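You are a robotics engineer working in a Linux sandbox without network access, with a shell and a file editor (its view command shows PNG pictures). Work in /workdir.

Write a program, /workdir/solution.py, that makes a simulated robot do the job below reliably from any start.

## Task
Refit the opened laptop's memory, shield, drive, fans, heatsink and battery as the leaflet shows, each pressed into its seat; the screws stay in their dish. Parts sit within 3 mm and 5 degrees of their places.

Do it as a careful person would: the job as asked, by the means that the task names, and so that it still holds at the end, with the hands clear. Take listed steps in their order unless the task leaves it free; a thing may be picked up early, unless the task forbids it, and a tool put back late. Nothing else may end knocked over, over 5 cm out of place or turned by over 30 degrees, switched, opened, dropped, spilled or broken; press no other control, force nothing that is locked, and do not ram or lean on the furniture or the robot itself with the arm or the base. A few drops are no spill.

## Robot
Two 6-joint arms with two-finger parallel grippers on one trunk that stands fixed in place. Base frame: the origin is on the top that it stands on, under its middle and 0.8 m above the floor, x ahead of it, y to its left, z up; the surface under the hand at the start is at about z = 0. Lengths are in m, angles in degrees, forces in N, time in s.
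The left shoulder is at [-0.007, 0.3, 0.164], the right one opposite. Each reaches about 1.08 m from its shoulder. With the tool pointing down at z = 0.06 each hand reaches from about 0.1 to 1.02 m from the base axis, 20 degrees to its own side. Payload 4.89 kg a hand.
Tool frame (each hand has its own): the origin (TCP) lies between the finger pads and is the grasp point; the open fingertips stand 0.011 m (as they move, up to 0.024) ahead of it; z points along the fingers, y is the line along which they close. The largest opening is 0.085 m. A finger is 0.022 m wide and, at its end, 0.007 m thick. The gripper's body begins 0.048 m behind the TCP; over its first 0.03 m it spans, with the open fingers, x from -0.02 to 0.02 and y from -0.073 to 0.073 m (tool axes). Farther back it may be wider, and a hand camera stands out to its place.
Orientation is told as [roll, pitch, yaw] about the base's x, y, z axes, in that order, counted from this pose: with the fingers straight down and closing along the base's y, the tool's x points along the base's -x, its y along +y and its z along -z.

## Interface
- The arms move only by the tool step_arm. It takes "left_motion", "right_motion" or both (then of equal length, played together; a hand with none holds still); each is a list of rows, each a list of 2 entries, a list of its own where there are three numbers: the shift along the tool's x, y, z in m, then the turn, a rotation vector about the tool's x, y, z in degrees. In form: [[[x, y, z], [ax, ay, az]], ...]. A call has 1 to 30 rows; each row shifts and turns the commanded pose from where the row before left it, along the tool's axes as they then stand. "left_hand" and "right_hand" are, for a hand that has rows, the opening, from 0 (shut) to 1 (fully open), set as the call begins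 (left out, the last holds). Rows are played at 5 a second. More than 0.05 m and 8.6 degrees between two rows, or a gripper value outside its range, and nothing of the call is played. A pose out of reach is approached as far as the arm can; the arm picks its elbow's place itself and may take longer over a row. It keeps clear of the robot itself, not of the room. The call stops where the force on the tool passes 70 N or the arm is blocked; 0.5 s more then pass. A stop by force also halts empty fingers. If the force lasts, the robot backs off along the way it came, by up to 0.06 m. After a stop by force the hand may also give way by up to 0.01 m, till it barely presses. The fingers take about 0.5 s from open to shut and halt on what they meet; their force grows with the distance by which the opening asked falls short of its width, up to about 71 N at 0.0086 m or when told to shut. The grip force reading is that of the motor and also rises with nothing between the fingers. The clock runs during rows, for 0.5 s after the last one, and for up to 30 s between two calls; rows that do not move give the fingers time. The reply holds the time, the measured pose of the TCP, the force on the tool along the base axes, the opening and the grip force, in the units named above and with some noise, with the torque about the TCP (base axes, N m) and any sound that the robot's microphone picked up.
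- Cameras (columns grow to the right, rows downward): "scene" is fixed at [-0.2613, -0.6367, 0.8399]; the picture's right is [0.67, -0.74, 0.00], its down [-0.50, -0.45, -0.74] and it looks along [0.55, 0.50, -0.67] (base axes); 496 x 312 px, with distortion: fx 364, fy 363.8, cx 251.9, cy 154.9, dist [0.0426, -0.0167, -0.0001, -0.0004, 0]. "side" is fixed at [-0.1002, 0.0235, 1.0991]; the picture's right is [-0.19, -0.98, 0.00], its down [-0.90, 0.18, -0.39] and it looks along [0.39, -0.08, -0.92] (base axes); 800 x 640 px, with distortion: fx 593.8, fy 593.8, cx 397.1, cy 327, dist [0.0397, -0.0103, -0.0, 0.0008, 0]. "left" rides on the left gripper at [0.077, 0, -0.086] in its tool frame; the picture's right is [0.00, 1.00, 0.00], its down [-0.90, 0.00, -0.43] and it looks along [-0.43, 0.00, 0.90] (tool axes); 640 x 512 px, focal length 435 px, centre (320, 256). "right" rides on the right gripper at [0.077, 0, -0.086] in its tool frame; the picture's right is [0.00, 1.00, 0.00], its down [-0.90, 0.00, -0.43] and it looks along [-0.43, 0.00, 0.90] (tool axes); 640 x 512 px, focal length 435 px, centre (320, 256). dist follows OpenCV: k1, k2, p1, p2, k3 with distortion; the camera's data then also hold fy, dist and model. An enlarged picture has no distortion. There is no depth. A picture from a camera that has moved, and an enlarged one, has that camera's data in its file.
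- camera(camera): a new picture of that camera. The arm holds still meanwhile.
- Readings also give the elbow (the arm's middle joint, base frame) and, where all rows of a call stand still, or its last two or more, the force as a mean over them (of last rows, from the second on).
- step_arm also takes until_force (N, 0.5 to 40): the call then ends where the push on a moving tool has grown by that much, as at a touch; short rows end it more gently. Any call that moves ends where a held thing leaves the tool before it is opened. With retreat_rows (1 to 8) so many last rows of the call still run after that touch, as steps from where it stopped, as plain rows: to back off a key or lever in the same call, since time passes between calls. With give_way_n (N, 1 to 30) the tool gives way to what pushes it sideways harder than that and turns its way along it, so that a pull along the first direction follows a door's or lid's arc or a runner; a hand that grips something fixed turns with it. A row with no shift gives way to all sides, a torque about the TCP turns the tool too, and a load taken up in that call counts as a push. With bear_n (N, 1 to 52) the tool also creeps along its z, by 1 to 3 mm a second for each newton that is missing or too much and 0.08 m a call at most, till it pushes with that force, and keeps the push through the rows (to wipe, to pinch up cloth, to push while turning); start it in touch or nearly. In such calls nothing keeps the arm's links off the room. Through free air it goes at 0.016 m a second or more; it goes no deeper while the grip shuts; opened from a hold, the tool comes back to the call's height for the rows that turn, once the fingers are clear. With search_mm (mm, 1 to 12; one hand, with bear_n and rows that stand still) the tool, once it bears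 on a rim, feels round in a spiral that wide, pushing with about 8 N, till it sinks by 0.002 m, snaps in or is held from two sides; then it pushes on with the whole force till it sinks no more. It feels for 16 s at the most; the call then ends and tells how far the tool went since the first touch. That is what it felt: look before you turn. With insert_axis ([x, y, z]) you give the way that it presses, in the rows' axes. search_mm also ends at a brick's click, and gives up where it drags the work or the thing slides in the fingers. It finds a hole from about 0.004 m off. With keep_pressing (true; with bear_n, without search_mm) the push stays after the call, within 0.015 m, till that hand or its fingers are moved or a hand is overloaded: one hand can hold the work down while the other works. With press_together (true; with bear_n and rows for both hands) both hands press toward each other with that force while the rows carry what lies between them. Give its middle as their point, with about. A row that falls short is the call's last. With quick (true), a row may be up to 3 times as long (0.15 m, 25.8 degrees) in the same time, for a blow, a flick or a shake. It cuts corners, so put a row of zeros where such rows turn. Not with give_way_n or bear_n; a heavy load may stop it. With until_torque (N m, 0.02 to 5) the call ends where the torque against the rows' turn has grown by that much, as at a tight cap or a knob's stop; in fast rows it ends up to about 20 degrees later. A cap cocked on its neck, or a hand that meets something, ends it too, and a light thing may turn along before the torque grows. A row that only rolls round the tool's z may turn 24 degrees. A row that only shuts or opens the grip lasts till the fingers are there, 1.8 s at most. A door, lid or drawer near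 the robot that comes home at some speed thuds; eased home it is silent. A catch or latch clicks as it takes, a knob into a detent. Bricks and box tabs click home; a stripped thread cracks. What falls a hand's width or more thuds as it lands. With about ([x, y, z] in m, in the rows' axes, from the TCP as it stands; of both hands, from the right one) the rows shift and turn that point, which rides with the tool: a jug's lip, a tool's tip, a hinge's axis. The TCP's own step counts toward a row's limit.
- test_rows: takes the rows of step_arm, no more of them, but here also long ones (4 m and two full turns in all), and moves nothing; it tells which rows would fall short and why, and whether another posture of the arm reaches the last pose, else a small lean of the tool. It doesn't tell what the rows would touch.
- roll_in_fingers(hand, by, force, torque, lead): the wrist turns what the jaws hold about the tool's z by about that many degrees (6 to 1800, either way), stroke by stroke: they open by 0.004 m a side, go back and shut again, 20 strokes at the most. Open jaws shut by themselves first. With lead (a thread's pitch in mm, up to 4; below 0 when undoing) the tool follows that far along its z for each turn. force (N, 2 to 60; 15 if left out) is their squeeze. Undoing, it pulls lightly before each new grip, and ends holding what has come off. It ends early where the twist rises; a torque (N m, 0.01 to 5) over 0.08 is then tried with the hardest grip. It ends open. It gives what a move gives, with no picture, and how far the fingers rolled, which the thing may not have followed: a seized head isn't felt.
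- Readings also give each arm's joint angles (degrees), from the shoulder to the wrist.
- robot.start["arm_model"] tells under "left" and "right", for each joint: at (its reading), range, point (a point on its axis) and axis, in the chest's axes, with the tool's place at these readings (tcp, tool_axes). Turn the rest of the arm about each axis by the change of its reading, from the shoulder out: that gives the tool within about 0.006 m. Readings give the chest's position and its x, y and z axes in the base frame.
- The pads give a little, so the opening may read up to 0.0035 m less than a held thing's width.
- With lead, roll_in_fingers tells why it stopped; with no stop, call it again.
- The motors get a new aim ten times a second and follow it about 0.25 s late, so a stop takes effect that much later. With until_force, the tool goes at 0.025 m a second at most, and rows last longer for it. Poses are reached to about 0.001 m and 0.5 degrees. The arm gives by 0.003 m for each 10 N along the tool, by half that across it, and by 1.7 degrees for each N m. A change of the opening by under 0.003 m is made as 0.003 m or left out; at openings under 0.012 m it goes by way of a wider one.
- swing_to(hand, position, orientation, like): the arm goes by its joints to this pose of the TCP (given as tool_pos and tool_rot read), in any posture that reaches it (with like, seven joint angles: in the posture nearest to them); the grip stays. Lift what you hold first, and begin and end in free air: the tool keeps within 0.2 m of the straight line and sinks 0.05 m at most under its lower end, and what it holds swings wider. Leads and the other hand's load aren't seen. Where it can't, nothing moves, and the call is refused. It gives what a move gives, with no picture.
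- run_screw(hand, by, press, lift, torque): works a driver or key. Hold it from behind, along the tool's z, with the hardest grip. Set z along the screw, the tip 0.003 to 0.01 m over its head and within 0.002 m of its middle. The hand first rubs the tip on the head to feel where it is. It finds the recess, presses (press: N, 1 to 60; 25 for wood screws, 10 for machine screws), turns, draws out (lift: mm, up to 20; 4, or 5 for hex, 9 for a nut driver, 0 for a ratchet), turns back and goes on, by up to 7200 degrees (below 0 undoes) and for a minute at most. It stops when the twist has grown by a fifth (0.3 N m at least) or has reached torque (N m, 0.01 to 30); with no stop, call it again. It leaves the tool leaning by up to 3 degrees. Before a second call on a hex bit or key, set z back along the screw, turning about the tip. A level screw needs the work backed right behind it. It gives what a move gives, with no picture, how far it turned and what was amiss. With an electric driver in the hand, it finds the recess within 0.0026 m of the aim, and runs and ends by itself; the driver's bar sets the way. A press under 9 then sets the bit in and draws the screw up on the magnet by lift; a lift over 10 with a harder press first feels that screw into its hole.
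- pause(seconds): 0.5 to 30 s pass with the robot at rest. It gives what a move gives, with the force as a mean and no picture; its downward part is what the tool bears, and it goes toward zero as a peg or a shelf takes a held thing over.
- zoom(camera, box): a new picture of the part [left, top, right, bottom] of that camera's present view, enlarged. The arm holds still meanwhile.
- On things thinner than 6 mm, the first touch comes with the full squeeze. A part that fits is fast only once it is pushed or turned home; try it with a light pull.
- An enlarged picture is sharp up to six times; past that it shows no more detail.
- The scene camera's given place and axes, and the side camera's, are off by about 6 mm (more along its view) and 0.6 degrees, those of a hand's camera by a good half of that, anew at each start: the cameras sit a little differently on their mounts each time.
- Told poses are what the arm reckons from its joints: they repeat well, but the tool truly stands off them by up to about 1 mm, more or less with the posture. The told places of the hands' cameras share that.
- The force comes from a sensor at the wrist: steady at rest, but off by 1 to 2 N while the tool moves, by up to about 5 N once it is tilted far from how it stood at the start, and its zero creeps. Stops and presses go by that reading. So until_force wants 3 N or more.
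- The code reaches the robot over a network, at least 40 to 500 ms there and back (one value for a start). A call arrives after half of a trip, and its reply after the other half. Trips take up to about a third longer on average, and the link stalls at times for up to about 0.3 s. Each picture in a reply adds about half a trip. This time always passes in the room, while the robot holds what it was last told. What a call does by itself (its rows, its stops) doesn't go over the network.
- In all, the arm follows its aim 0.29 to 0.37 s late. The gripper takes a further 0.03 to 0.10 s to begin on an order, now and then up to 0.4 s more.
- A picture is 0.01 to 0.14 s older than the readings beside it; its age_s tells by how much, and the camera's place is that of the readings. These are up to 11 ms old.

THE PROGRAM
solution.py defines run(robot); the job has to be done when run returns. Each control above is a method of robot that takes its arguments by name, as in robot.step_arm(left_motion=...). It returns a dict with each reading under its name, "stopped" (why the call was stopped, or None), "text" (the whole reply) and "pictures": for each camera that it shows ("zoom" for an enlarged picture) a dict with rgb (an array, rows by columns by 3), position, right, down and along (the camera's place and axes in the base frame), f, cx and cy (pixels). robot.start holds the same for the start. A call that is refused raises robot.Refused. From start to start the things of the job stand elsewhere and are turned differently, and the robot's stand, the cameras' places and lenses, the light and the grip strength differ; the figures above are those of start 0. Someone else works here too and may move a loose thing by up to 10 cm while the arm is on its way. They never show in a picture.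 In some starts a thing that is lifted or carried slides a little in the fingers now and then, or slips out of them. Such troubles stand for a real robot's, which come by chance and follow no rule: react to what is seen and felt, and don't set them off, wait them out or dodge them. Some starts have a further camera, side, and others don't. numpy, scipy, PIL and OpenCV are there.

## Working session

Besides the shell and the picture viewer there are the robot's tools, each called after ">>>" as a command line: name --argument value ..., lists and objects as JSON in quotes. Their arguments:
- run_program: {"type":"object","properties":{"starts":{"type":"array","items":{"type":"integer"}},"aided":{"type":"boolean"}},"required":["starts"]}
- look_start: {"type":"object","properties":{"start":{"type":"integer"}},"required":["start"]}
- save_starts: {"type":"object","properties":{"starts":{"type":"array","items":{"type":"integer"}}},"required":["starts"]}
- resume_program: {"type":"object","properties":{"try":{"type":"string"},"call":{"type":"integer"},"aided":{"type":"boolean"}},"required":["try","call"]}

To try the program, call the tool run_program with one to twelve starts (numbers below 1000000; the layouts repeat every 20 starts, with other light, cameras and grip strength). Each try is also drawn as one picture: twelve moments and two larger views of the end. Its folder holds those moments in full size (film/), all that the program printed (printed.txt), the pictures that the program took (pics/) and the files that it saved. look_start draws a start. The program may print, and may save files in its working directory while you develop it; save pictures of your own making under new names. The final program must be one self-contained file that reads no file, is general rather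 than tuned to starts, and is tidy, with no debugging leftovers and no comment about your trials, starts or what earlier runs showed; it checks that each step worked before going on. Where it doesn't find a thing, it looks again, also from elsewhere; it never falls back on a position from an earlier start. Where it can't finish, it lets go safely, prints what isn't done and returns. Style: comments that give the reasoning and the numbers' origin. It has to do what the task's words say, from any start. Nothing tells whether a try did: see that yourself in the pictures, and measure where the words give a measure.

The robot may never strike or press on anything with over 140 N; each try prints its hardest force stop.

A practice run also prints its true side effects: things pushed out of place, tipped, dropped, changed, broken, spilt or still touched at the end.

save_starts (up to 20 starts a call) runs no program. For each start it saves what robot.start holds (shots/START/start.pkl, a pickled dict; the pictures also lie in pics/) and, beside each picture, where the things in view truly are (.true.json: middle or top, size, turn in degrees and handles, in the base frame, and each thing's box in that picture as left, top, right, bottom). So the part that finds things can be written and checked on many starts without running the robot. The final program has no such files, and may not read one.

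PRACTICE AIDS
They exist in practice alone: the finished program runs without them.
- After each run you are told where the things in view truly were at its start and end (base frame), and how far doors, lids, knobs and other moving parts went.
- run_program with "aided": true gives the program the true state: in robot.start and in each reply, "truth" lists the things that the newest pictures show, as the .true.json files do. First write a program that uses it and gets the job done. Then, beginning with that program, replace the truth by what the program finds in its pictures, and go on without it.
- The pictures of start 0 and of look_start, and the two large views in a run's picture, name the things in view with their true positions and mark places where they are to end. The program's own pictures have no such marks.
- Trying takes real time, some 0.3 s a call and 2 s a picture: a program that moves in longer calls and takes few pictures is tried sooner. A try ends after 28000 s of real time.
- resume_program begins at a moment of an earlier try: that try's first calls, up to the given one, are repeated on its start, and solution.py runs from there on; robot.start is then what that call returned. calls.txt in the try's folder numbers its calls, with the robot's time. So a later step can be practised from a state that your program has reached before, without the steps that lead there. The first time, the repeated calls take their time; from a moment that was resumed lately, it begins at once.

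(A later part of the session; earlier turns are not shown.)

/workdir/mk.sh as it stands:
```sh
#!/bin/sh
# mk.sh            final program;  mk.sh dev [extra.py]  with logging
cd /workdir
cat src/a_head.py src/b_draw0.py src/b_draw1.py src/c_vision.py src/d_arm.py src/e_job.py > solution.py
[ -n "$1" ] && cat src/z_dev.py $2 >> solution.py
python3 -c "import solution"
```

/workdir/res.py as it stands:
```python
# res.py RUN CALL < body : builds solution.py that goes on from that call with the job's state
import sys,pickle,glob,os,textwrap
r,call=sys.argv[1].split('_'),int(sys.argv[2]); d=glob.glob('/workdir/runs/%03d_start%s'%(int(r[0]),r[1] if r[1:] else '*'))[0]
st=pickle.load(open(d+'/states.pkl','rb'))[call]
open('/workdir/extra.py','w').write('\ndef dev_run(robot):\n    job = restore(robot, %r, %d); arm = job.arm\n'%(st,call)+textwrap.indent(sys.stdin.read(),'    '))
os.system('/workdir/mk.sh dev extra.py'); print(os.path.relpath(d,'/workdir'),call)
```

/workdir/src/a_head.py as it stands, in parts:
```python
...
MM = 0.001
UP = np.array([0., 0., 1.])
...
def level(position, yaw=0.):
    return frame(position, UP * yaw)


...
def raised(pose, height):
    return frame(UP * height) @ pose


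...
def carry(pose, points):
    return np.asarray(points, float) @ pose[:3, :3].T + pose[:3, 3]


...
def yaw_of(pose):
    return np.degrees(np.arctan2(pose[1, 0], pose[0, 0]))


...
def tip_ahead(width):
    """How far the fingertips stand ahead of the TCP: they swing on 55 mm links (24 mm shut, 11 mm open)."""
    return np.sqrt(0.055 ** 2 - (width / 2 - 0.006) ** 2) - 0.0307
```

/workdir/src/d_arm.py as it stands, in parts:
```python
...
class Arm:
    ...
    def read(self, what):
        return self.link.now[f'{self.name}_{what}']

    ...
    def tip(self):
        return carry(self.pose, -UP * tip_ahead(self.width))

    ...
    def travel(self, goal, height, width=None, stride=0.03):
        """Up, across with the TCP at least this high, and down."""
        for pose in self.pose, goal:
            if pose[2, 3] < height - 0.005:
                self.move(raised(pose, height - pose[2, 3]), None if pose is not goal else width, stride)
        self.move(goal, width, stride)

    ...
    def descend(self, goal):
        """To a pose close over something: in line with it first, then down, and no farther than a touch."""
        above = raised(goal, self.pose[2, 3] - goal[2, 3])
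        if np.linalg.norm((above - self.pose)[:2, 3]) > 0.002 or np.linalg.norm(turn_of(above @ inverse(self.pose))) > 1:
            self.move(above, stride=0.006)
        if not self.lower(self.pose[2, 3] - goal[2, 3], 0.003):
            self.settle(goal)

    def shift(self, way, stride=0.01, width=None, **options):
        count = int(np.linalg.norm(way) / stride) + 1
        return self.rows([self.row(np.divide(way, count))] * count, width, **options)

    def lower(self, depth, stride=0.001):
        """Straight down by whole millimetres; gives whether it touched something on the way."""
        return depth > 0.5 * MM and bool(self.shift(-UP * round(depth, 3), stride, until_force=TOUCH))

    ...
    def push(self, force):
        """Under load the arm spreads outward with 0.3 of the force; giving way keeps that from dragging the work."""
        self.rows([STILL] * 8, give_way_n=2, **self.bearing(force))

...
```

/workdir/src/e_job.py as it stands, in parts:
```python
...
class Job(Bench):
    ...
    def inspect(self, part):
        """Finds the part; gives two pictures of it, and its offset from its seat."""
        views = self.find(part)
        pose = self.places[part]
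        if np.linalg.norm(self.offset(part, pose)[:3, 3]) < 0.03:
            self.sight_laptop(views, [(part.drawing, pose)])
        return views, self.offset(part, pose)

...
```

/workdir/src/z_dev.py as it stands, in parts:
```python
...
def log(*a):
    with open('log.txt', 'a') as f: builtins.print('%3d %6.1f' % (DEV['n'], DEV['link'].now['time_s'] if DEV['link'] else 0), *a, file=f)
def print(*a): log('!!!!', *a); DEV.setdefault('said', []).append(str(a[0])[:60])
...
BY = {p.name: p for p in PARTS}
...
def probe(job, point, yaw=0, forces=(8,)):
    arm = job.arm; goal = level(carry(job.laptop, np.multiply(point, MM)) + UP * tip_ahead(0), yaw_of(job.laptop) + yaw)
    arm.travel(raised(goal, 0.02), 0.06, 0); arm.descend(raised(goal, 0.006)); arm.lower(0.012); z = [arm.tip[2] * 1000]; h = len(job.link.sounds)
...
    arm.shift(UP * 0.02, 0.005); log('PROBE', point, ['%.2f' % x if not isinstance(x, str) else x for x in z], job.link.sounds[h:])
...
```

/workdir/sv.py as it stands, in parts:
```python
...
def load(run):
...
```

```bash
cd /workdir && cat src/c_vision.py src/z_dev.py goon.py
```

```text
# ---------------------------------------------------------------- seeing

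class View:
    """A picture from a hand camera, in which drawings can be searched for and measured."""

    def __init__(self, picture, mount, hand, width):
        self.rgb = cv2.GaussianBlur(picture['rgb'].astype(np.float32), (0, 0), 0.7)
        self.slopes = [cv2.Sobel(self.rgb, -1, *way, scale=1 / 8) for way in ((1, 0), (0, 1))]
        # Most of a picture is plain, so its lower quartile of slopes is the camera's grain.
        self.faint = max(1.0, 3 * np.percentile(np.hypot(*self.slopes).mean(2), 25))
        axes = np.stack([picture['right'], picture['down'], picture['along']], 1)
        self.told = frame(picture['position'], Rotation.from_matrix(axes).as_rotvec(degrees=True))
        self.mount = mount  # the camera's true place on the hand; shared, so calibrating mends old views too
        self.focal = picture['f']
        self.centre = np.array([picture['cx'], picture['cy']]) - 0.5
        self.clear = np.zeros(self.rgb.shape[:2], np.uint8)
        self.clear[3:-3, 3:-3] = 1
        for side in (-1, 1):
            finger = [(x, side * y, z) for x in (-0.012, 0.012) for y in (width / 2, width / 2 + 0.008)
                      for z in (-tip_ahead(width), 0.02)]
            knuckle = [(x, side * y, 0.025) for x in (-0.015, 0.015) for y in (0.4 * width, width / 2 + 0.045)]
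            self.block(self.clear, cv2.convexHull(np.float32(self.pixels(hand, finger + knuckle)))[:, 0])

    @property
    def camera(self):
        return self.told @ self.mount

    def pixels(self, pose, points):
        seen = carry(inverse(self.camera) @ pose, points)
        return self.centre + self.focal * seen[..., :2] / np.maximum(seen[..., 2:], 0.01)

    @staticmethod
    def block(mask, corners):
        corners = [np.int32(np.round(corners))]
        cv2.fillPoly(mask, corners, 0)
        cv2.polylines(mask, corners, True, 0, 7)

    def mask(self, covers):
        """The pixels that neither the fingers nor the (drawing, pose) pairs in covers hide."""
        mask = self.clear.copy()
        for drawing, pose in covers:
            self.block(mask, self.pixels(pose, drawing.outline))
        return mask

    @staticmethod
    def sample(image, pixels, how=cv2.INTER_LINEAR):
        return cv2.remap(image, np.float32(pixels), None, how)

    def colours(self, pose, x0, x1, y0, y1):
        """Red, green and blue at 49 spots of a patch (mm) on a thing's top."""
        spots = np.stack(np.broadcast_arrays(np.linspace(x0, x1, 7)[None], np.linspace(y0, y1, 7)[:, None], 0), -1)
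        return self.sample(self.rgb, self.pixels(pose, spots * MM)).reshape(-1, 3) + 1

    def search(self, drawing, guess, radius, turn, covers=(), count=1):
        """The likeliest poses within radius and turn of the guess, best first.

        The picture is laid flat at the thing's height, and its edge directions are correlated with the
        drawing's. Clutter has no favourite direction and sums to nothing, whatever the light.
        """
        pixel = (self.camera[2, 3] - guess[2, 3]) / self.focal
        cell = max(pixel, np.clip(radius / 8, drawing.size / 120, max(drawing.size / 40, 0.002)))
        half, span, fine = int(drawing.size / cell) + 2, int(radius / cell) + 1, round(cell / pixel)
        cells = 2 * (half + span) + 1
        axis = ((np.arange(cells * fine) + 0.5) / fine - cells / 2) * cell
        grid = np.stack(np.broadcast_arrays(axis[None], axis[:, None], np.median(drawing.points[:, 2])), -1)
        pixels = self.pixels(level(guess[:3, 3]), grid)
        flat = self.sample(self.rgb, pixels)
        slope = cv2.Sobel(flat, -1, 1, 0, scale=1 / 8) + 1j * cv2.Sobel(flat, -1, 0, 1, scale=1 / 8)
        power = (abs(slope) ** 2).mean(2) + (2 * self.faint) ** 2
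        maps = np.dstack([slope.mean(2) / np.sqrt(power), (slope ** 2).mean(2) / power]).view(np.float32)
        maps *= self.sample(self.mask(covers), pixels, cv2.INTER_NEAREST)[..., None]
        maps = cv2.GaussianBlur(cv2.resize(maps, (cells, cells), interpolation=cv2.INTER_AREA), (0, 0), 0.6)
        size = [fft.next_fast_len(cells)] * 2
        spectra = fft.fft2(maps.view(np.complex64).transpose(2, 0, 1), size)

        steps = int(np.radians(turn) * drawing.size / (1.5 * cell)) + 1
        yaws = np.linspace(-turn, turn, 2 * steps + 1)
        best, best_yaw = np.zeros((2, 2 * span + 1, 2 * span + 1))
        for yaw in yaws:
            axes = (level((0, 0, 0), yaw) @ guess)[:3, :3]
            spots = np.round(drawing.points @ axes[:2].T / cell).astype(int) + half
            outward = drawing.normals @ (axes[0] + 1j * axes[1])
            wanted = np.c_[-drawing.tones * outward, (drawing.tones == 0) * outward ** 2]
            pattern = np.zeros((2, 2 * half + 1, 2 * half + 1), np.complex64)
            np.add.at(pattern, (slice(None), spots[:, 1], spots[:, 0]), wanted.T)
            score = fft.ifft2((spectra * fft.fft2(pattern, size).conj()).sum(0)).real[:2 * span + 1, :2 * span + 1]
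            best_yaw[score > best] = yaw
            best = np.maximum(best, score)

        poses = []
        while len(poses) < count and best.max() > 0:
            row, column = np.unravel_index(best.argmax(), best.shape)
            pose = level((0, 0, 0), best_yaw[row, column]) @ guess
            pose[:3, 3] = guess[:3, 3] + cell * np.array([column - span, row - span, 0])
            # A wide search is coarse, too coarse to start a fit from.
            poses += self.search(drawing, pose, 2 * cell, 2 * (yaws[1] - yaws[0]), covers) if span > 16 else [pose]
            cv2.circle(best, (int(column), int(row)), 8, 0, -1)
        return poses

    def anywhere(self, drawing, height, count):
        """The likeliest poses in the whole picture, for a thing at about this height."""
        eye, way = self.camera[:3, 3], self.camera[:3, :3] @ [0, -0.2, 1]
        return self.search(drawing, level(eye + way * (height - eye[2]) / way[2]), 0.75 * eye[2], 180, count=count)

    def match(self, drawing, pose, reach, mask):
        """Looks across each drawn edge, reach pixels either way, for the edge in the picture.

        Gives the drawn points in sight, where each is seen, the way across it, and which were found.
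        """
        points = drawing.points.copy()
        eye = (inverse(pose) @ self.camera)[:3, 3]
        # Where a side wall faces the camera, the outline that shows is its lower edge.
        points[:, 2] -= drawing.walls * (((eye - points) * drawing.normals).sum(1) > 0)
        pixels = self.pixels(pose, points)
        sight = self.sample(mask, pixels[None], cv2.INTER_NEAREST)[0] > 0
        points, pixels, tones = points[sight], pixels[sight], drawing.tones[sight, None]
        if not sight.any():
            return points, pixels, pixels, sight[sight]
        along = self.pixels(pose, points + MM * np.cross(UP, drawing.normals[sight])) - pixels
        along /= np.linalg.norm(along, axis=1, keepdims=True)
        across = along[:, ::-1] * [-1, 1]
        offsets = np.arange(-reach - 1., reach + 2)
        rungs = pixels[:, None] + offsets[:, None] * across[:, None]
        slopes = np.stack([sum(self.sample(image, rungs + k * along[:, None], cv2.INTER_CUBIC) for k in (-2, 0, 2))
                           for image in self.slopes], -1) / 3
        rise, crosswise = (np.einsum('nkcd,nd->nkc', slopes, way) for way in (across, along))
        strength = np.where(tones, -tones * rise.mean(2), np.sqrt((rise ** 2).mean(2)))
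        before, here, after = strength[:, :-2], strength[:, 1:-1], strength[:, 2:]
        peaks = (here > before) & (here >= after) & (here > self.faint + 2 * abs(crosswise[:, 1:-1]).mean(2))
        merit = peaks * np.sqrt(abs(here)) * np.exp(-(offsets[1:-1] / (reach + 1)) ** 2)
        pick = np.arange(len(points)), merit.argmax(1)
        bend = np.minimum(before - 2 * here + after, -1e-6)[pick]
        shift = offsets[1:-1][pick[1]] + np.clip(0.5 * (before - after)[pick] / bend, -0.5, 0.5)
        return points, pixels + shift[:, None] * across, across, merit[pick] > 0


def fit(drawing, guess, views, covers=(), play=(0.002, 1.), whole=0.2):
    """Refines a pose by least squares over the edges; gives it with the share of them that fit.

    play is how far height (m) and tilt (degrees) are expected to differ from the guess. A few edges fit
    anywhere, so the share is counted out of at least the part whole of the drawing, in sight or not.
    """
    spread = [0.02, 0.02, play[0], play[1], play[1], 20.]
    masks = [view.mask(covers) for view in views]

    def posed(x):
        return guess @ frame(*np.split(x * spread, 2))

    def misses(x):
        pose = posed(x)
        return np.concatenate([((view.pixels(pose, points) - seen) * across).sum(1)[found]
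                               for view, (points, seen, across, found) in zip(views, matches)])

    def costs(x):
        # Stray edges count less and less; neighbouring points err together, so ten count as one.
        miss = misses(x) / (0.3 * reach)
        return np.r_[miss / (1 + miss ** 2) ** 0.4 / np.sqrt(10), x]

    x = np.zeros(6)
    for reach in (6, 4, 3, 2, 2):
        matches = [view.match(drawing, posed(x), reach, mask) for view, mask in zip(views, masks)]
        x = least_squares(costs, x, method='lm', max_nfev=50).x
    in_sight = sum(len(match[0]) for match in matches)
    return posed(x), (abs(misses(x)) < 1).sum() / max(in_sight, whole * len(drawing.points) * len(views))


def locate(drawing, guess, views, radius, turn, covers=(), **options):
    """The best fit near the guess, and its share: from the guess itself and from what a search turns up."""
    starts = [guess] + views[-1].search(drawing, guess, radius, turn, covers, count=2)
    return max((fit(drawing, start, views, covers, **options) for start in starts), key=lambda found: found[1])




# ======================================================================== development only
import pickle, time as _time, traceback
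np.set_printoptions(precision=2, suppress=True, linewidth=170)
DEV = dict(n=0, link=None, shots={}, states={}, cpu=0)
NAMES = {id(v): k for k, v in list(globals().items()) if isinstance(v, Drawing)}
def ps(T): return 'None' if T is None else '(%.2f %.2f %.2f | %.2f %.2f %.2f)' % (*T[:3, 3] * 1000, *turn_of(T))
import builtins
def log(*a):
    with open('log.txt', 'a') as f: builtins.print('%3d %6.1f' % (DEV['n'], DEV['link'].now['time_s'] if DEV['link'] else 0), *a, file=f)
def print(*a): log('!!!!', *a); DEV.setdefault('said', []).append(str(a[0])[:60])
def _wrap(owner, name, after):
    old = getattr(owner, name) if not isinstance(owner, dict) else owner[name]
    def new(*a, **k):
        r = old(*a, **k); after(r, *a, **k); return r
    if isinstance(owner, dict): owner[name] = new
    else: setattr(owner, name, new)
def _call(r, link, name, **k):
    if DEV.get('job'): DEV['states'][DEV['n']] = snapshot(DEV['job'])
    DEV['n'] += 1; DEV['link'] = link; DEV['truth'] = r.get('truth') or DEV.get('truth')
    notes = [l[:90] for l in r['text'].split('\n') if l.startswith(('heard', 'stopped'))]
    if name == 'step_arm':
        h = 'left' if 'left_motion' in k else 'right'
        if notes or 'bear_n' in k or 'until_force' in k or (h + '_hand' in k and not np.any(k[h + '_motion'])):
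            T = leaning(r[h + '_tool_pos'], *r[h + '_tool_rot'][::-1])
            log('   ', h, {x: round(v, 3) for x, v in k.items() if isinstance(v, (int, float))}, 'tip', carry(T, -UP * tip_ahead(r[h + '_grip_width'])) * 1000, r[h + '_tool_rot'],
                'F', r[h + '_contact_force'], 'w', r[h + '_grip_width'], r[h + '_grasp_force'], [n[:22] + n[30:62] if n.startswith('stopped in') else n for n in notes] or '')
    if name == 'camera':
        DEV['pic'] = r['pictures'][k['camera']]
_wrap(Link, 'call', _call)
_wrap(Job, '__init__', lambda r, job, robot: DEV.update(job=job, link=job.link))
BY = {p.name: p for p in PARTS}
def snapshot(job):
    return pickle.dumps(dict(laptop=job.laptop, places={p.name: T for p, T in job.places.items()}, seated={p.name: T for p, T in job.seated.items()},
        arm=job.arm.name, arms={a.name: (a.mount, a.calibrated) for a in job.arms}))
def restore(robot, state, n):
    robot.start.setdefault('arm_model', {h: dict(point=[[0.06, y, -0.1639]]) for h, y in (('left', 0.42), ('right', -0.42))})
    job, s = Job(robot), pickle.loads(state); DEV['n'] = n
    job.laptop = s['laptop']; job.places = {BY[k]: T for k, T in s['places'].items()}; job.seated = {BY[k]: T for k, T in s['seated'].items()}
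    for a in job.arms:
        a.mount[:], a.calibrated = s['arms'][a.name]
        if a.name == s['arm']: job.arm = a
    return job
def truth(*names):
    for t in DEV['truth'] or []:
        if any(n in t['name'] for n in names) and 'blue' not in t['name']: log('   TRUE', t['name'], t['centre'], t.get('yaw'), t.get('tilt'), t.get('foot_top_z'))
def _look(v, arm):
    v.n = DEV['n']
    DEV['shots'][v.n] = dict(jpg=cv2.imencode('.png', DEV['pic']['rgb'])[1], cam={k: x for k, x in DEV['pic'].items() if k != 'rgb'}, arm=arm.name, hand=arm.pose, width=arm.width, mount=arm.mount.copy(), truth=DEV['truth'], fits=[])
_wrap(Arm, 'look', _look)
def _locate(r, drawing, guess, views, radius, turn, covers=(), **k):
    log('  locate', NAMES[id(drawing)], [v.n for v in views], ps(r[0]), '%.2f' % r[1], 'moved', ps(inverse(guess) @ r[0]))
    for v in views: DEV['shots'][v.n]['fits'].append(dict(name=NAMES[id(drawing)], pose=r[0], share=r[1], guess=guess, views=[v.n for v in views], covers=[(NAMES[id(d)], T) for d, T in covers], options=k, radius=radius, turn=turn))
_wrap(globals(), 'locate', _locate)
_wrap(Bench, 'spot_laptop', lambda r, job, v: log('  spot laptop', v.n, ps(r)))
_sp = Bench.spot_part
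def _spot(part, v):
    r = _sp(part, v); log('  spot', part.name, v.n, ps(r)); return r
Bench.spot_part = staticmethod(_spot)
_wrap(Bench, 'calibrate', lambda r, job, g: log('calibrated', r, job.arm.name, ps(job.arm.mount), 'laptop', ps(job.laptop)))
_wrap(Job, 'sight_both', lambda r, job, part, held: log(' offset', part.name, ps(job.offset(part, job.arm.pose @ r)), 'held', ps(r)))
_wrap(Job, 'inspect', lambda r, job, part: (log(' INSPECT', part.name, job.arm.name, ps(r[1])), truth(TRUE[part.name])))
_wrap(Job, 'refit', lambda r, job, part: log('==== SEATED', part.name, ps(inverse(part.seat) @ job.seated[part])))
TRUE = {'memory': 'memory module', 'drive': 'teal ssd', 'shield': 'shield', 'brown fan': 'brown cool', 'black fan': 'black cool', 'heatsink': 'heatsink', 'battery': 'laptop battery'}
for _n in ('press', 'slide', 'pick', 'place'):
    def _pre(old, n=_n):
        def new(job, part, *a): log('>>', n, part.name); return old(job, part, *a)
        return new
    setattr(Job, _n, _pre(getattr(Job, _n)))
def peek(job, name, point, yaw, lean, dist=0.14, k=3):
    arm = job.arm; P = carry(job.laptop, np.multiply(point, MM))
    pose = leaning((0, 0, 0), yaw, lean); pose[:3, 3] = P - carry(pose, CAMERA + dist * np.array([0.24, 0, -0.97]))
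    if not arm.reaches(pose): log('peek out of reach', name); return
    arm.travel(pose, 0.06, OPEN); v = arm.look(); u = v.pixels(np.eye(4), P)
    box = [int(u[0] - 320 / k), int(u[1] - 256 / k), int(u[0] + 320 / k), int(u[1] + 256 / k)]
    cv2.imwrite('z_%s.png' % name, job.link.call('zoom', camera=arm.name, box=box)['pictures']['zoom']['rgb'][..., ::-1])
def probe(job, point, yaw=0, forces=(8,)):
    arm = job.arm; goal = level(carry(job.laptop, np.multiply(point, MM)) + UP * tip_ahead(0), yaw_of(job.laptop) + yaw)
    arm.travel(raised(goal, 0.02), 0.06, 0); arm.descend(raised(goal, 0.006)); arm.lower(0.012); z = [arm.tip[2] * 1000]; h = len(job.link.sounds)
    for f in forces: arm.push(f); z.append(arm.tip[2] * 1000); z += job.link.sounds[h:]; h = len(job.link.sounds)
    arm.shift(UP * 0.02, 0.005); log('PROBE', point, ['%.2f' % x if not isinstance(x, str) else x for x in z], job.link.sounds[h:])
_run = run
def run(robot):
    t = _time.time()
    try:
        globals().get('dev_run', _run)(robot)
    except Exception:
        log(traceback.format_exc(limit=-4)); builtins.print(traceback.format_exc(limit=0)[-150:])
    DEV['states'][DEV['n']] = snapshot(DEV['job'])
    pickle.dump(DEV['shots'], open('shots.pkl', 'wb')); pickle.dump(DEV['states'], open('states.pkl', 'wb'))
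    job = DEV['job']
    builtins.print('real %.0f s; %d troubles; ' % (_time.time() - t, len(DEV.get('said', []))) + ''.join(x[0] for x in job.link.sounds), len(job.seated), 'seated')

def dev_run(robot):
    job = Job(robot); job.begin()
    for part in PARTS:
        try: job.refit(part)
        except Trouble as t: print(t)
```

```bash
cd /workdir && cat src/b_draw0.py src/b_draw1.py; cat sv.py or2.py; ls runs
```

```text
# ---------------------------------------------------------------- drawings of the things

BRIGHT, DARK, EITHER = 1, -1, 0  # the inside of an edge against what lies outside it


def line(corners, z, tone=EITHER, wall=0., inset=0.):
    """Edge samples (mm) along corners that run anticlockwise round the inside; wall is the drop outside."""
    corners = np.c_[corners, np.full(len(corners), z)]
    rows = []
    for a, b in zip(corners, corners[1:]):
        length = np.linalg.norm(b - a)
        way = (b - a) / length
        outward = np.cross(way, UP)
        count = max(1, round((length - 2) / 1.5) + 1)
        for s in np.linspace(1, length - 1, count):  # 1.5 mm apart, and clear of the blurred corners
            rows.append([*(a + s * way - inset * outward), *outward, tone, wall])
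    return rows


def box(x0, x1, y0, y1, z, tone=EITHER, wall=0.):
    return line([(x0, y0), (x1, y0), (x1, y1), (x0, y1), (x0, y0)], z, tone, wall)


def ring(x, y, r, z, tone=EITHER):
    angles = np.linspace(0, 2 * np.pi, max(12, round(4 * r)), endpoint=False)
    return [[x + r * c, y + r * s, z, c, s, 0, tone, 0] for c, s in zip(np.cos(angles), np.sin(angles))]


def fan(corners):
    """A fan's dark housing, the paler top plate just inside that, and the hub."""
    return [line(corners, 0, DARK, 6), line(corners, 0, BRIGHT, inset=0.9), ring(0, 0, 13.1, -0.5, BRIGHT)]


class Drawing:
    """The edges by which a thing is known, and the outline of what it covers."""

    def __init__(self, edges, outline=None):
        rows = np.concatenate(edges)
        self.points, self.normals = rows[:, :3] * MM, rows[:, 3:6]
        self.tones, self.walls = rows[:, 6], rows[:, 7] * MM
        self.size = np.linalg.norm(self.points, axis=1).max()
        flat = cv2.convexHull(np.float32(rows[:, :2]))[:, 0] if outline is None else np.array(outline)
        self.outline = np.c_[flat, np.zeros(len(flat))] * MM


# All in mm, measured from pictures of the things themselves. The laptop's origin is on the bench under its
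# middle, x from the hinges to the battery bay, y to the left. A part's origin is on its top face, and its axes
# are the laptop's once it is seated.
LAPTOP = Drawing([
    # memory bed and its pad, processors, a strip between them, the drive's socket
    box(-96.3, -53.3, -7.8, 67.5, 9.9, BRIGHT), box(-76.8, -60.9, -0.1, 59.8, 10, DARK),
    box(-41.9, -17.7, 14.1, 51.2, 9.7), box(-69.4, -42.2, -59.8, -32.7, 9.6),
    box(-72.1, -39.7, -12.8, -11.5, 10.6, BRIGHT), box(-123, -99.8, 35.7, 40.6, 13.7, DARK, 4),
    # screw bosses and screws
    *(ring(x, y, 2.3, 12, BRIGHT) for x, y in (
        (-13.2, 58.7), (-10.2, 21.8), (-45.6, -5.5), (-27.7, -50.7), (-56.5, -79.4), (-76.4, -31),
        (-70.4, 130), (13.7, -140.6), (-8.4, -76.9), (-110.9, -44.4))),
    ring(13.8, 11.8, 4.3, 10.5, BRIGHT), ring(13.4, -63.9, 4.1, 10.6, BRIGHT), ring(-70.6, 109.5, 3.6, 10.4, BRIGHT),
    # chips and plugs
    box(-5.1, 2.4, 70.7, 78, 10.2, DARK), box(-3.4, 3.7, -34.4, -27.2, 10.2, DARK),
    box(-5.7, 0.7, -12.4, -6.5, 10.3, DARK), box(-19.7, -13.8, -70.7, -65.5, 10.2, DARK),
    box(-114.3, -107.1, 54.7, 62.1, 10.2, DARK), box(8.8, 15.1, 50.5, 68.5, 11.8, DARK, 2),
    box(1.1, 6.6, -71.8, -64.4, 11.7, DARK, 2),
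    # ribbon cables
    line([(21, 17.1), (58, 16.5)], 8.8, BRIGHT), line([(58, 27.6), (21, 27.8)], 8.9, BRIGHT),
    line([(40.5, 88), (40.7, 155)], 8.3, BRIGHT), line([(34.4, 155), (34.1, 88)], 8.3, BRIGHT),
    line([(54.9, -159.5), (55, -87.4), (41, -88)], 8.7, BRIGHT), line([(30, -20.6), (61, -20.6)], 8.7, BRIGHT),
    # labels and brackets
    box(46.5, 58.6, -13.3, -1, 8.8, BRIGHT), box(82.4, 93.7, -162, -151.8, 8.5, BRIGHT),
    box(77.7, 87.5, 11.3, 21.6, 8.7, BRIGHT), box(51.2, 61.4, -85.6, -64.7, 8, BRIGHT),
    box(-120.4, -108.6, -81.9, -65.5, 11.3, BRIGHT), box(-101.6, -98.3, 71.7, 97, 11.7, BRIGHT),
    box(16.5, 29.1, -163.8, -137.3, 9.6, BRIGHT), line([(32.6, 132), (32.1, 159.7), (19.6, 159.5)], 9.1, BRIGHT),
    box(63.3, 84.9, 160.6, 165.6, 11.4, BRIGHT), box(-111.7, -103.2, -100.2, -91.3, 12.5, BRIGHT),
    # the right hinge with its screws, and the corner beside it
    line([(-95.6, -121.2), (-112.8, -120.7), (-112.4, -155.2), (-101.9, -155), (-101.1, -136)], 11.1),
    ring(-107.1, -137.3, 1.9, 11.9, BRIGHT), ring(-104, -131.2, 1.5, 11.6, DARK), ring(-109.5, -144.1, 1.5, 11.6, DARK),
    box(-109.9, -105, -169.2, -164, 10.1, DARK), box(-100.2, -94.7, -139.1, -135.3, 11.2, BRIGHT),
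    line([(-83, -175), (-83.1, -165.3), (-96, -165.3), (-96.1, -175)], 13.6),
    # where the green board meets the dark film and the fan bays
    line([(14.2, 98.6), (6.6, 91.3), (-0.5, 86.3), (-8.8, 82.9), (-5.6, 62.7), (3.2, 46), (4.1, -1), (-13.7, -1.8),
          (-14, -12.1), (-21, -11.3), (-26.1, -50.1), (-25.3, -77.4), (-13.4, -78.4), (-3.2, -81.4), (5, -86.6),
          (11.4, -93.7)], 9.9, BRIGHT),
    line([(-90.2, -155.8), (-91.6, -115.2), (-93.7, -38.1), (-98.1, -37.1), (-97.8, 33.2)], 9.9, BRIGHT),
], outline=[(-127, -181), (127, -181), (127, 181), (-127, 181)])

MEMORY = Drawing([  # board, label, chip, contacts
    line([(-15, -33.8), (15, -33.8), (15, 33.8), (-15, 33.8)], 0, EITHER, 0.8), box(-3.6, 7.6, -14, 27, 0.9, BRIGHT),
    box(-3.9, 8.2, -29.7, -18, 0.8, DARK), box(-15, -12, -32.6, 32.6, 0, BRIGHT)])

DRIVE = Drawing([  # board, sticker, contacts, gilt notch
    box(-10.9, 10.9, -40, 40, 0, EITHER, 0.8), box(3.1, 8.5, -37.2, -31.9, 0, BRIGHT),
    line([(-9.5, 37.6), (10, 37.6)], 0, BRIGHT), line([(4, -40), (2.9, -37), (0, -35.8), (-2.9, -37), (-4, -40)], 0, BRIGHT)])

SHIELD = Drawing([  # can, printed mark
    box(-20.9, 20.9, -37, 37, 0, EITHER, 4), box(-20.8, 20.8, -36.9, 36.9, 0),
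    line([(2, -8.7), (8, -9.7), (7.9, -5.4), (2.8, -4.2), (2, -8.7)], 0, DARK)])

BROWN_FAN = Drawing(fan([
    (32.9, 32.9), (-49.5, 31.2), (-50.2, 2.6), (-48.4, -9.2), (-43.7, -18.9), (-37.3, -26.7), (-28, -33),
    (-18.2, -36.2), (-7, -37.4), (4.3, -36.2), (14.8, -32.3), (23.7, -26.2), (29.7, -18.7), (33.2, -10.3),
    (34.1, -2.3), (32.7, 6.3), (29.6, 12.4)]))

BLACK_FAN = Drawing(fan([
    (31, -17.6), (33.9, -12.4), (35.1, -4.4), (34.7, 4.2), (32.5, 13.5), (26.8, 24.4), (19.8, 30.8), (7.7, 35.6),
    (-4.5, 37.8), (-16.5, 36.8), (-28, 33.3), (-37.7, 26.7), (-45.1, 17.8), (-49.8, 7.8), (-51.2, -1.2),
    (-50.1, -10.9), (-50.4, -32), (32, -34.1)]))

HEATSINK = Drawing([
    # pipes and fins
    line([(-33.7, 164.1), (-40.6, 158.8), (-45.8, 151.4), (-48.5, 142), (-48.8, 109.8), (-46.4, 101.5), (-41.7, 94.1),
          (-9.4, 67.6)], -0.6, DARK, 1.5),
    line([(1, 72), (-35.1, 101.4), (-39, 109.7), (-38.8, 139.2)], -0.6, DARK, 1.5),
    line([(-52.7, -70), (-52, -140.2), (-47.7, -151.8), (-40.6, -160.3), (-32.6, -165.2)], -0.7, DARK, 1.5),
    line([(-32.7, -145.6), (-35.3, -139.3), (-36.4, -74.4), (-34.8, -69.9)], -0.4, DARK, 1.5),
    line([(-30.8, 151.6), (49, 153)], -0.3, DARK, 5), line([(56.3, 152.6), (56.5, 170.6)], 0.2, DARK),
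    line([(55.2, -168), (55.2, -155)], 0.3, DARK),
    # the pipes' flat tops, which still show inside the dark laptop
    line([(8.5, 69.2), (10.2, -14.9), (8.8, -21.3), (4.6, -26.9), (-42.8, -55.2), (-48.7, -61.6), (-51.6, -70),
          (-51, -136.9), (-49, -146.8), (-41.7, -157.9), (-29.8, -165.6)], -0.6, BRIGHT),
    line([(-46.1, -85.5), (-46.3, -70.5), (-43.7, -63.5), (-38.9, -58.9), (7.7, -31), (13.2, -24.5), (15.8, -16.4),
          (14.3, 69.2)], -0.4, BRIGHT),
    line([(-12.5, -49), (-35.3, -62), (-40.7, -67.4), (-42.6, -74.7), (-42.3, -85.5)], -0.5, BRIGHT),
    line([(-28.6, -150.4), (-34.2, -144.7), (-36.5, -137.1), (-37.5, -73.3), (-34.8, -67.5), (-9.9, -53.1)],
         -0.4, BRIGHT),
    line([(50.4, -162.9), (-23.1, -161.4)], -0.9, BRIGHT), line([(50.4, -154.3), (-23.1, -152.9)], -0.8, BRIGHT),
    line([(50.8, 171.7), (-22, 167.2)], 0.3, BRIGHT),
    # plates and spring arms
    line([(-7.3, 64.7), (-10.4, 55.5), (-8.7, 2)], -2.3, DARK, 0.5),
    line([(-4.2, -10.5), (-35, -11.7), (-35.2, -25.4)], -2.6, DARK, 0.5),
    line([(-42.6, -35.2), (-56.6, -35.5), (-55.9, -67.5)], -2.2, DARK, 0.5),
    line([(-14.9, -76.8), (-3.6, -61.9), (8.2, -53.8)], -1.6, DARK, 0.5),
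    line([(12.9, -54), (13.3, -61.7), (29, -61.6), (29.6, -12.9), (21.8, -12.8)], -2.3, DARK, 0.5),
    line([(21.9, 0), (40.8, 0.6), (40.8, 47.4), (19.9, 46.5)], -2.3, DARK, 0.5),
    line([(19.7, 64.2), (19.2, 73.9), (2.8, 72.5)], -2.3, DARK, 0.5),
    # label, black pads, copper ring
    box(-48.6, -38.3, -137.6, -86.3, 0.7, BRIGHT), box(-6.5, -1.5, -17.5, -10.7, -1.9, DARK),
    box(-42.8, -37.5, 139.1, 145, 0, DARK), ring(27.6, 23.4, 3.5, -1, BRIGHT),
], outline=[(57, 176), (-34, 176), (-49, 145), (-49, 103), (-10, 66), (-11, -10), (-35, -11), (-57, -35), (-53, -145),
            (-33, -178), (57, -178), (57, -146), (-35, -143), (-35, -72), (-19, -82), (12, -58), (30, -62), (30, 0),
            (41, 0), (41, 47), (20, 74), (1, 73), (-38, 106), (-38, 148), (57, 151)])

BATTERY = Drawing([  # body, label, plug
    box(-31, 31, -142, 142, 0, DARK, 6), box(-15.3, 15.1, -130.3, -93.5, 0, BRIGHT),
    box(-57.3, -52.9, 54.8, 70.8, -2.7, BRIGHT),
], outline=[(31, 142), (-31, 142), (-31, 71), (-58, 71), (-58, 53), (-31, 53), (-31, -142), (31, -142)])


# show views of a run with their fits:  sv.py run n1 n2 ... [-c crop] [-k scale]
import sys,pickle,glob,cv2,numpy as np
import dv
from dv import *
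def load(run):
    r=str(run).split('_'); d=glob.glob('/workdir/runs/%03d_start%s'%(int(r[0]),r[1] if r[1:] else '*'))[0]; return pickle.load(open(d+'/shots.pkl','rb'))
def view_of(s,mount=None):
    p=dict(s['cam']); p['rgb']=cv2.imdecode(s['jpg'],1)
    return View(p,s['mount'] if mount is None else mount,s['hand'],s['width'])
if __name__=='__main__':
    a=sys.argv[1:]; raw='-r' in a; crop='-c' in a; k=2
    if '-k' in a: k=float(a[a.index('-k')+1]); del a[a.index('-k'):a.index('-k')+2]
    a=[x for x in a if x[0]!='-']; S=load(a[0]); ims=[]
    for n in map(int,a[1:]):
        s=S[n]; v=view_of(s); im=cv2.resize(np.uint8(255*(cv2.imdecode(s['jpg'],1)/255)**0.75),None,fx=k,fy=k,interpolation=cv2.INTER_CUBIC)[...,::-1].copy()
        if not raw:
            for f in s['fits']:
                im=overlay(v,getattr(dv,f['name']),f['pose'],k,[(getattr(dv,d),T) for d,T in f['covers']],im)
        ims.append(im)
    mont(ims,'v/a.png',min(len(ims),2 if len(ims)<5 else 3),None,a[1:])
from sv import *
def ortho(v,pose,x0,x1,y0,y1,z,k=8):
    xs=np.arange(x0,x1,1/k); ys=np.arange(y0,y1,1/k)
    g=np.stack(np.broadcast_arrays(xs[None],ys[::-1,None],z),-1)*MM
    im=np.uint8(255*(np.clip(v.sample(v.rgb,v.pixels(pose,g),cv2.INTER_CUBIC),0,255)/255)**0.75)[...,::-1].copy()
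    for x in range(int(np.ceil(x0/10))*10,x1,10):
        cv2.line(im,(int((x-x0)*k),0),(int((x-x0)*k),im.shape[0]),(0,255,255),1) if x%20==0 else None
        cv2.putText(im,str(x),(int((x-x0)*k),12),0,0.4,(0,0,255),1)
    for y in range(int(np.ceil(y0/10))*10,y1,10):
        cv2.line(im,(0,int((y1-y)*k)),(im.shape[1],int((y1-y)*k)),(0,255,255),1) if y%20==0 else None
        cv2.putText(im,str(y),(0,int((y1-y)*k)),0,0.4,(0,0,255),1)
    return im
if __name__=='__main__':
    S=load(33); L=[f for f in S[423]['fits'] if f['name']=='LAPTOP'][0]['pose']
    cv2.imwrite('v/a.png',np.hstack([ortho(view_of(S[n]),L,-140,-60,-185,-85,12) for n in (423,429,438)]))
002_start1
003_start4
004_start4
005_start4
006_start12
007_start4
008_start4
009_start4
010_start4
011_start4
012_start4
013_start4
014_start12
015_start4
016_start4
017_start4
018_start4
019_start4
020_start4
021_start4
022_start4
023_start4
024_start4
025_start4
026_start4
027_start4
028_start4
029_start4
030_start4
031_start0
031_start1
031_start11
031_start12
031_start14
031_start16
031_start18
031_start2
031_start5
031_start6
031_start7
031_start9
032_start4
033_start4
034_start4
035_start0
035_start12
035_start2
036_start12
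037_start12
038_start12
039_start12
```

```bash
cd /workdir && ls shots/12 shots/12/pics && python3 -c "
import json
d=json.load(open('shots/12/pics/000_side.true.json'))
print(type(d))
for t in (d if isinstance(d,list) else d.get('things',d)): print(t)
" | cut -c1-400; ls runs/039_start12 runs/039_start12/film; ls runs/*.png runs/039_start12/*.png
```

```text
shots/12:
pics
start.pkl

shots/12/pics:
000_left.json
000_left.png
000_left.true.json
000_right.json
000_right.png
000_right.true.json
000_scene.json
000_scene.png
000_scene.true.json
000_side.json
000_side.png
000_side.true.json
<class 'dict'>
{'name': 'memory module', 'centre': [0.281, 0.48, 0.016], 'size': [0.067, 0.03, 0.003], 'yaw': -89.0, 'tilt': 0, 'foot_top_z': [0.015, 0.018], 'box': [322, 419, 356, 458]}
{'name': 'memory shield', 'centre': [0.216, 0.479, 0.013], 'size': [0.074, 0.043, 0.004], 'yaw': -89.0, 'tilt': 0, 'foot_top_z': [0.011, 0.015], 'box': [347, 435, 388, 480]}
{'name': 'teal ssd', 'centre': [0.251, 0.385, 0.016], 'size': [0.08, 0.022, 0.002], 'yaw': 1.0, 'tilt': 0, 'foot_top_z': [0.015, 0.017]}
{'name': 'brown cooling fan', 'centre': [0.233, 0.677, 0.018], 'size': [0.071, 0.091, 0.006], 'yaw': -89.0, 'tilt': 0, 'foot_top_z': [0.015, 0.021], 'box': [260, 517, 314, 576]}
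{'name': 'black cooling fan', 'centre': [0.239, 0.586, 0.018], 'size': [0.081, 0.086, 0.006], 'yaw': -89.0, 'tilt': 0, 'foot_top_z': [0.015, 0.021], 'box': [297, 467, 355, 520]}
{'name': 'heatsink', 'centre': [0.387, 0.543, 0.016], 'size': [0.353, 0.113, 0.007], 'yaw': -89.0, 'tilt': 1, 'foot_top_z': [0.01, 0.022], 'box': [186, 345, 341, 528]}
{'name': 'laptop battery', 'centre': [0.524, -0.08, 0.005], 'size': [0.284, 0.088, 0.006], 'yaw': -90.0, 'tilt': 2, 'foot_top_z': [0.0, 0.009], 'box': [346, 125, 439, 224]}
{'name': 'keyboard connector latch', 'centre': [0.365, 0.036, 0.012], 'handles': [[0.366, 0.036, 0.012]], 'moves': 'turns', 'axis': [0.0, -1.0, 0.0], 'pivot': [0.363, 0.036, 0.012], 'now': -0.0, 'shut_open': [0.0, 90.0], 'box': [425, 239, 435, 252]}
{'name': 'touchpad connector latch', 'centre': [0.364, 0.074, 0.012], 'handles': [[0.366, 0.074, 0.012]], 'moves': 'turns', 'axis': [0.0, -1.0, 0.0], 'pivot': [0.363, 0.074, 0.012], 'now': -0.0, 'shut_open': [0.0, 90.0]}
{'name': 'keyboard ribbon cable', 'centre': [0.388, 0.036, 0.009], 'handles': [[0.37, 0.036, 0.011]], 'moves': 'turns', 'axis': [0.0, 1.0, 0.0], 'pivot': [0.412, 0.036, 0.009], 'now': -0.0, 'shut_open': [0.0, 50.0], 'box': [408, 230, 434, 251]}
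{'name': 'touchpad ribbon cable', 'centre': [0.388, 0.073, 0.009], 'handles': [[0.37, 0.074, 0.011]], 'moves': 'turns', 'axis': [0.0, 1.0, 0.0], 'pivot': [0.411, 0.073, 0.009], 'now': -0.0, 'shut_open': [0.0, 50.0]}
{'name': 'backlight ribbon cable', 'centre': [0.376, 0.011, 0.01], 'handles': [[0.37, 0.011, 0.011]], 'moves': 'turns', 'axis': [0.0, 1.0, 0.0], 'pivot': [0.388, 0.011, 0.009], 'now': -0.0, 'shut_open': [0.0, 50.0], 'box': [427, 231, 437, 237]}
{'name': 'sensor ribbon cable', 'centre': [0.377, 0.0, 0.01], 'handles': [[0.37, 0.0, 0.011]], 'moves': 'turns', 'axis': [0.0, 1.0, 0.0], 'pivot': [0.39, 0.0, 0.009], 'now': -0.0, 'shut_open': [0.0, 50.0]}
{'name': 'opened laptop', 'centre': [0.348, 0.05, 0.012], 'size': [0.359, 0.253, 0.01], 'yaw': -90.0, 'tilt': 0, 'foot_top_z': [0.007, 0.016], 'box': [382, 168, 526, 287]}
{'name': 'usb board connector latch', 'centre': [0.364, -0.029, 0.012], 'handles': [[0.365, -0.029, 0.012]], 'moves': 'turns', 'axis': [0.0, -1.0, 0.0], 'pivot': [0.363, -0.029, 0.012], 'now': -0.0, 'shut_open': [0.0, 90.0]}
{'name': 'laptop lid', 'centre': [0.349, 0.05, 0.003], 'handles': [[0.474, 0.05, 0.003]], 'moves': 'turns', 'axis': [0.0, 1.0, 0.0], 'pivot': [0.225, 0.05, 0.006], 'now': -0.0, 'shut_open': [0.0, 135.0]}
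runs/039_start12:
calls.txt
film
film.png
log.txt
pics
printed.txt
shots.pkl
solution.py
states.pkl

runs/039_start12/film:
00_355s.png
01_374s.png
02_394s.png
03_416s.png
04_439s.png
05_463s.png
06_514s.png
07_541s.png
08_570s.png
09_600s.png
10_633s.png
11_644s.png
runs/039_start12/film.pngls: cannot access 'runs/*.png': No such file or directory
```

View /workdir/start0/pics/000_side.png

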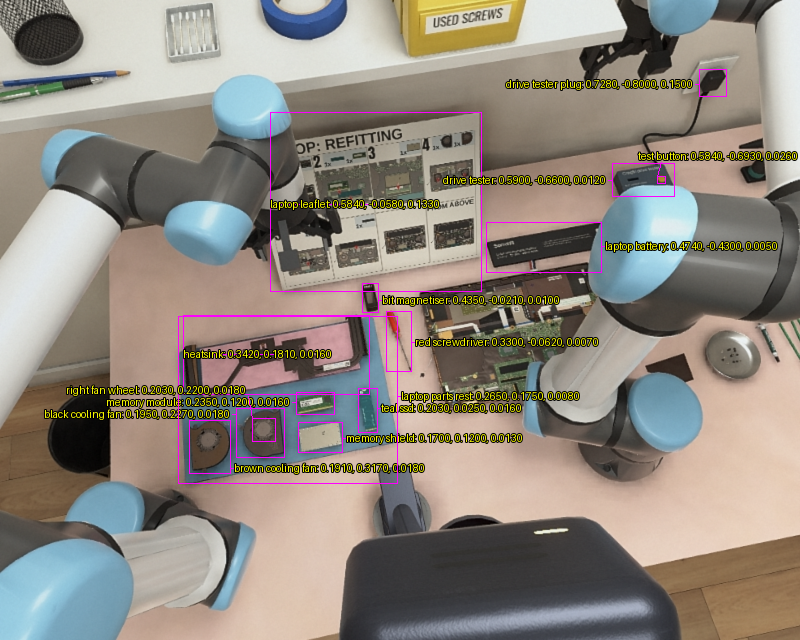

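```bash
cd /workdir && for r in 036 037 038 039; do echo "== $r"; tail -n 14 runs/${r}_start12/solution.py | cut -c1-220 | sed -n '/def dev_run/,$p'; grep -h "PROBE\|INSPECT\|heard\|!!!!" runs/${r}_start12/log.txt | cut -c1-210; done
```

```text
== 036
def dev_run(robot):
    job = restore(robot, b'\x80\x04\x95\xc1\t\x00\x00\x00\x00\x00\x00}\x94(\x8c\x06laptop\x94\x8c\x16numpy._core.multiarray\x94\x8c\x0c_reconstruct\x94\x93\x94\x8c\x05numpy\x94\x8c\x07ndarray\x94\x93\x94K\x00\x85\x94C\x0
    for name,pt,yaw,lean in [('a',(-60,150,14),-90,-20),('b',(5,150,14),-90,-20),('c',(-60,150,14),0,-25),('d',(-60,-150,14),90,-20),('e',(5,-150,14),90,-20),('f',(-60,-150,14),0,-25),('g',(-30,40,13),90,-25),('h',(-50,-
        peek(job,name,pt,yaw,lean,0.15,2.5)
    for pt in [(-20,161,14),(-20,-160,14),(-82,-110,15),(-82,120,14),(-25,0,14),(-20,161,14)]:
        probe(job,pt,0 if abs(pt[1])>150 else 90,(6,15))
    job.inspect(BY['heatsink'])
355  658.9     left {'bear_n': 15} tip [331.33 211.82  15.63] [-0.2, -0.3, 0.3] F [-5.2, 1.5, 13.6] w 0.0 51.7 ['heard: pop']
356  660.8 PROBE (-20, 161, 14) ['16.93', '16.63', '15.63', 'pop'] []
364  677.4 PROBE (-20, -160, 14) ['15.43', '14.23', '14.03'] []
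373  696.2 PROBE (-82, -110, 15) ['15.63', '15.33', '14.43'] []
381  711.6 PROBE (-82, 120, 14) ['16.83', '16.43', '14.23'] []
389  726.9 PROBE (-25, 0, 14) ['16.43', '16.33', '15.63'] []
397  743.6 PROBE (-20, 161, 14) ['16.73', '16.63', '16.03'] []
402  751.2  INSPECT heatsink left (-0.08 -0.97 3.51 | 0.25 -0.71 -0.09)
== 037
335  628.6  INSPECT heatsink left (-0.15 -0.90 2.13 | 0.66 -0.11 0.10)
341  641.6 PROBE (-20, 161, 14) ['17.03', '16.93'] []
350  658.5 PROBE (-20, -160, 14) ['15.63', '14.43'] []
363  684.1  INSPECT heatsink left (-0.07 -0.67 2.34 | 0.77 -0.36 -0.10)
369  696.8 PROBE (-20, 161, 14) ['17.33', '16.93'] []
375  710.0 PROBE (-20, -160, 14) ['15.43', '14.83'] []
389  740.9  INSPECT heatsink left (-0.09 -0.88 1.84 | 0.45 -0.02 -0.22)
== 038
192  363.6  INSPECT brown fan left (-88.83 510.20 5.90 | -0.36 -0.16 1.02)
237  443.9  INSPECT black fan left (-86.38 643.23 6.85 | -0.50 0.23 1.19)
291  535.8  INSPECT heatsink left (74.12 492.57 5.30 | -0.77 0.35 1.15)
338  619.6  INSPECT heatsink left (0.17 -0.08 1.32 | 0.40 0.31 0.21)
354  652.0  INSPECT heatsink left (-0.09 0.09 1.36 | 0.42 0.19 0.19)
361  666.5 PROBE (-20, 161, 14) ['16.53', '15.63'] []
369  681.7 PROBE (-20, -160, 14) ['16.03', '15.63'] []
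== 039
def dev_run(robot):
    job = restore(robot, b'\x80\x04\x95z\x06\x00\x00\x00\x00\x00\x00}\x94(\x8c\x06laptop\x94\x8c\x16numpy._core.multiarray\x94\x8c\x0c_reconstruct\x94\x93\x94\x8c\x05numpy\x94\x8c\x07ndarray\x94\x93\x94K\x00\x85\x94C\x01
    part = BY['heatsink']; seat0 = part.seat.copy()
    job.places[part] = job.laptop @ part.seat @ level(np.multiply((74.6,492.7,5), MM), 1)
    for dx, dy in ((0,-0.9), (-1.2,-0.5), (1.2,-0.5)):
        part.seat = seat0 @ level((dx*MM, dy*MM, 0)); log('PROBE at', dx, dy)
        views, off = job.inspect(part); hold = job.plan(part, job.places[part])[1]
        job.place(part, job.pick(part, hold, views))
        part.seat = seat0; job.inspect(part)
        for pt, yaw, F in [((-36,0,14),90,(10,30,52)),((-30,33,14),90,(30,52)),((-56,-45,14),90,(30,52)),((-20,161,14),0,(10,30)),((-20,-160,14),0,(10,30))]: probe(job,pt,yaw,F)
        if job.link.sounds: break
    job.inspect(part)
188  355.1 PROBE at 0 -0.9
192  362.9  INSPECT heatsink left (75.14 493.82 4.11 | -0.75 0.27 1.03)
223  419.7  INSPECT heatsink left (-2.60 -5.59 4.74 | -0.71 0.09 0.38)
231  437.7 PROBE (-36, 0, 14) ['19.83', '19.63', '19.33', '19.23'] []
238  450.4 PROBE (-30, 33, 14) ['19.13', '18.43', '18.23'] []
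245  463.0 PROBE (-56, -45, 14) ['20.43', '20.03', '19.93'] []
254  481.6 PROBE (-20, 161, 14) ['15.93', '15.33', '14.93'] []
262  498.0 PROBE (-20, -160, 14) ['15.53', '15.23', '14.73'] []
262  498.0 PROBE at -1.2 -0.5
267  505.1  INSPECT heatsink left (-5.19 1.02 1.84 | 0.74 1.26 0.26)
294  552.7  INSPECT heatsink left (-0.15 -0.97 1.41 | 0.59 -0.30 -0.21)
302  571.5 PROBE (-36, 0, 14) ['16.53', '16.23', '15.13', '14.94'] []
309  584.2     left {'give_way_n': 2, 'bear_n': 52} tip [320.63  83.96  15.13] [-0.8, 0.1, 89.8] F [0.0, -0.3, 49.9] w 0.0 51.8 ['heard: snap']
310  586.0     left {} tip [316.88  86.53  16.43] [0.3, -0.3, 89.7] F [-0.1, -1.1, 2.3] w 0.0 51.6 ['heard: pop']
310  586.0 PROBE (-30, 33, 14) ['16.53', '15.43', '15.13', 'snap'] ['pop']
316  597.4     left {'give_way_n': 2, 'bear_n': 52} tip [294.29   6.12  14.63] [-0.7, 0.9, 89.8] F [1.1, 0.6, 49.8] w 0.0 52.0 ['heard: snap']
317  599.3     left {} tip [291.5    8.93  16.13] [0.0, 0.4, 89.8] F [1.2, -1.0, 4.0] w 0.0 51.4 ['heard: pop']
317  599.3 PROBE (-56, -45, 14) ['16.23', '15.03', '14.63', 'snap'] ['pop']
325  616.5 PROBE (-20, 161, 14) ['17.03', '16.63', '15.33'] []
336  636.8 PROBE (-20, -160, 14) ['15.63', '14.23', '14.03'] []
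341  644.1  INSPECT heatsink left (-0.16 -0.65 1.85 | 0.70 -0.46 -0.31)
```

```bash
cd /workdir && python3 - <<'EOF'
import re
p='src/z_dev.py'; s=open(p).read()
old=s[s.index('def probe('):s.index('_run = run')]
new='''def probe(job, point, yaw=0, forces=(8,), back=True):
    arm = job.arm; goal = level(carry(job.laptop, np.multiply(point, MM)) + UP * tip_ahead(0), yaw_of(job.laptop) + yaw)
    arm.travel(raised(goal, 0.02), 0.06, 0); arm.descend(raised(goal, 0.006)); arm.lower(0.012); z = [arm.tip[2] * 1000]; h = len(job.link.sounds)
    done = []
    for f in forces:
        arm.push(f); z.append(arm.tip[2] * 1000); new = job.link.sounds[h:]; z += new; h = len(job.link.sounds)
        if new[-1:] == ['snap']: break
        done.append(f)
    for f in done[::-1] + [2]:
        arm.push(f); z.append(arm.tip[2] * 1000); z += job.link.sounds[h:]; h = len(job.link.sounds)
    arm.shift(UP * 0.02, 0.005); log('PROBE', point, ['%.2f' % x if not isinstance(x, str) else x for x in z], job.link.sounds[h:])
'''
open(p,'w').write(s.replace(old,new))
EOF
python3 res.py 35_12 324 <<'EOF'
part = BY['heatsink']
job.inspect(part)
for pt in [(-25,20,14),(-40,-40,14)]:
    h=len(job.link.sounds)
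    probe(job,pt,90,(10,20,30,40,50))
    job.inspect(part)
    if job.link.sounds[h:][-1:]==['snap']: break
for pt,yaw in [((-20,161,14),0),((-20,-160,14),0)]: probe(job,pt,yaw,(5,))
EOF
```

```text
runs/035_start12 324
```

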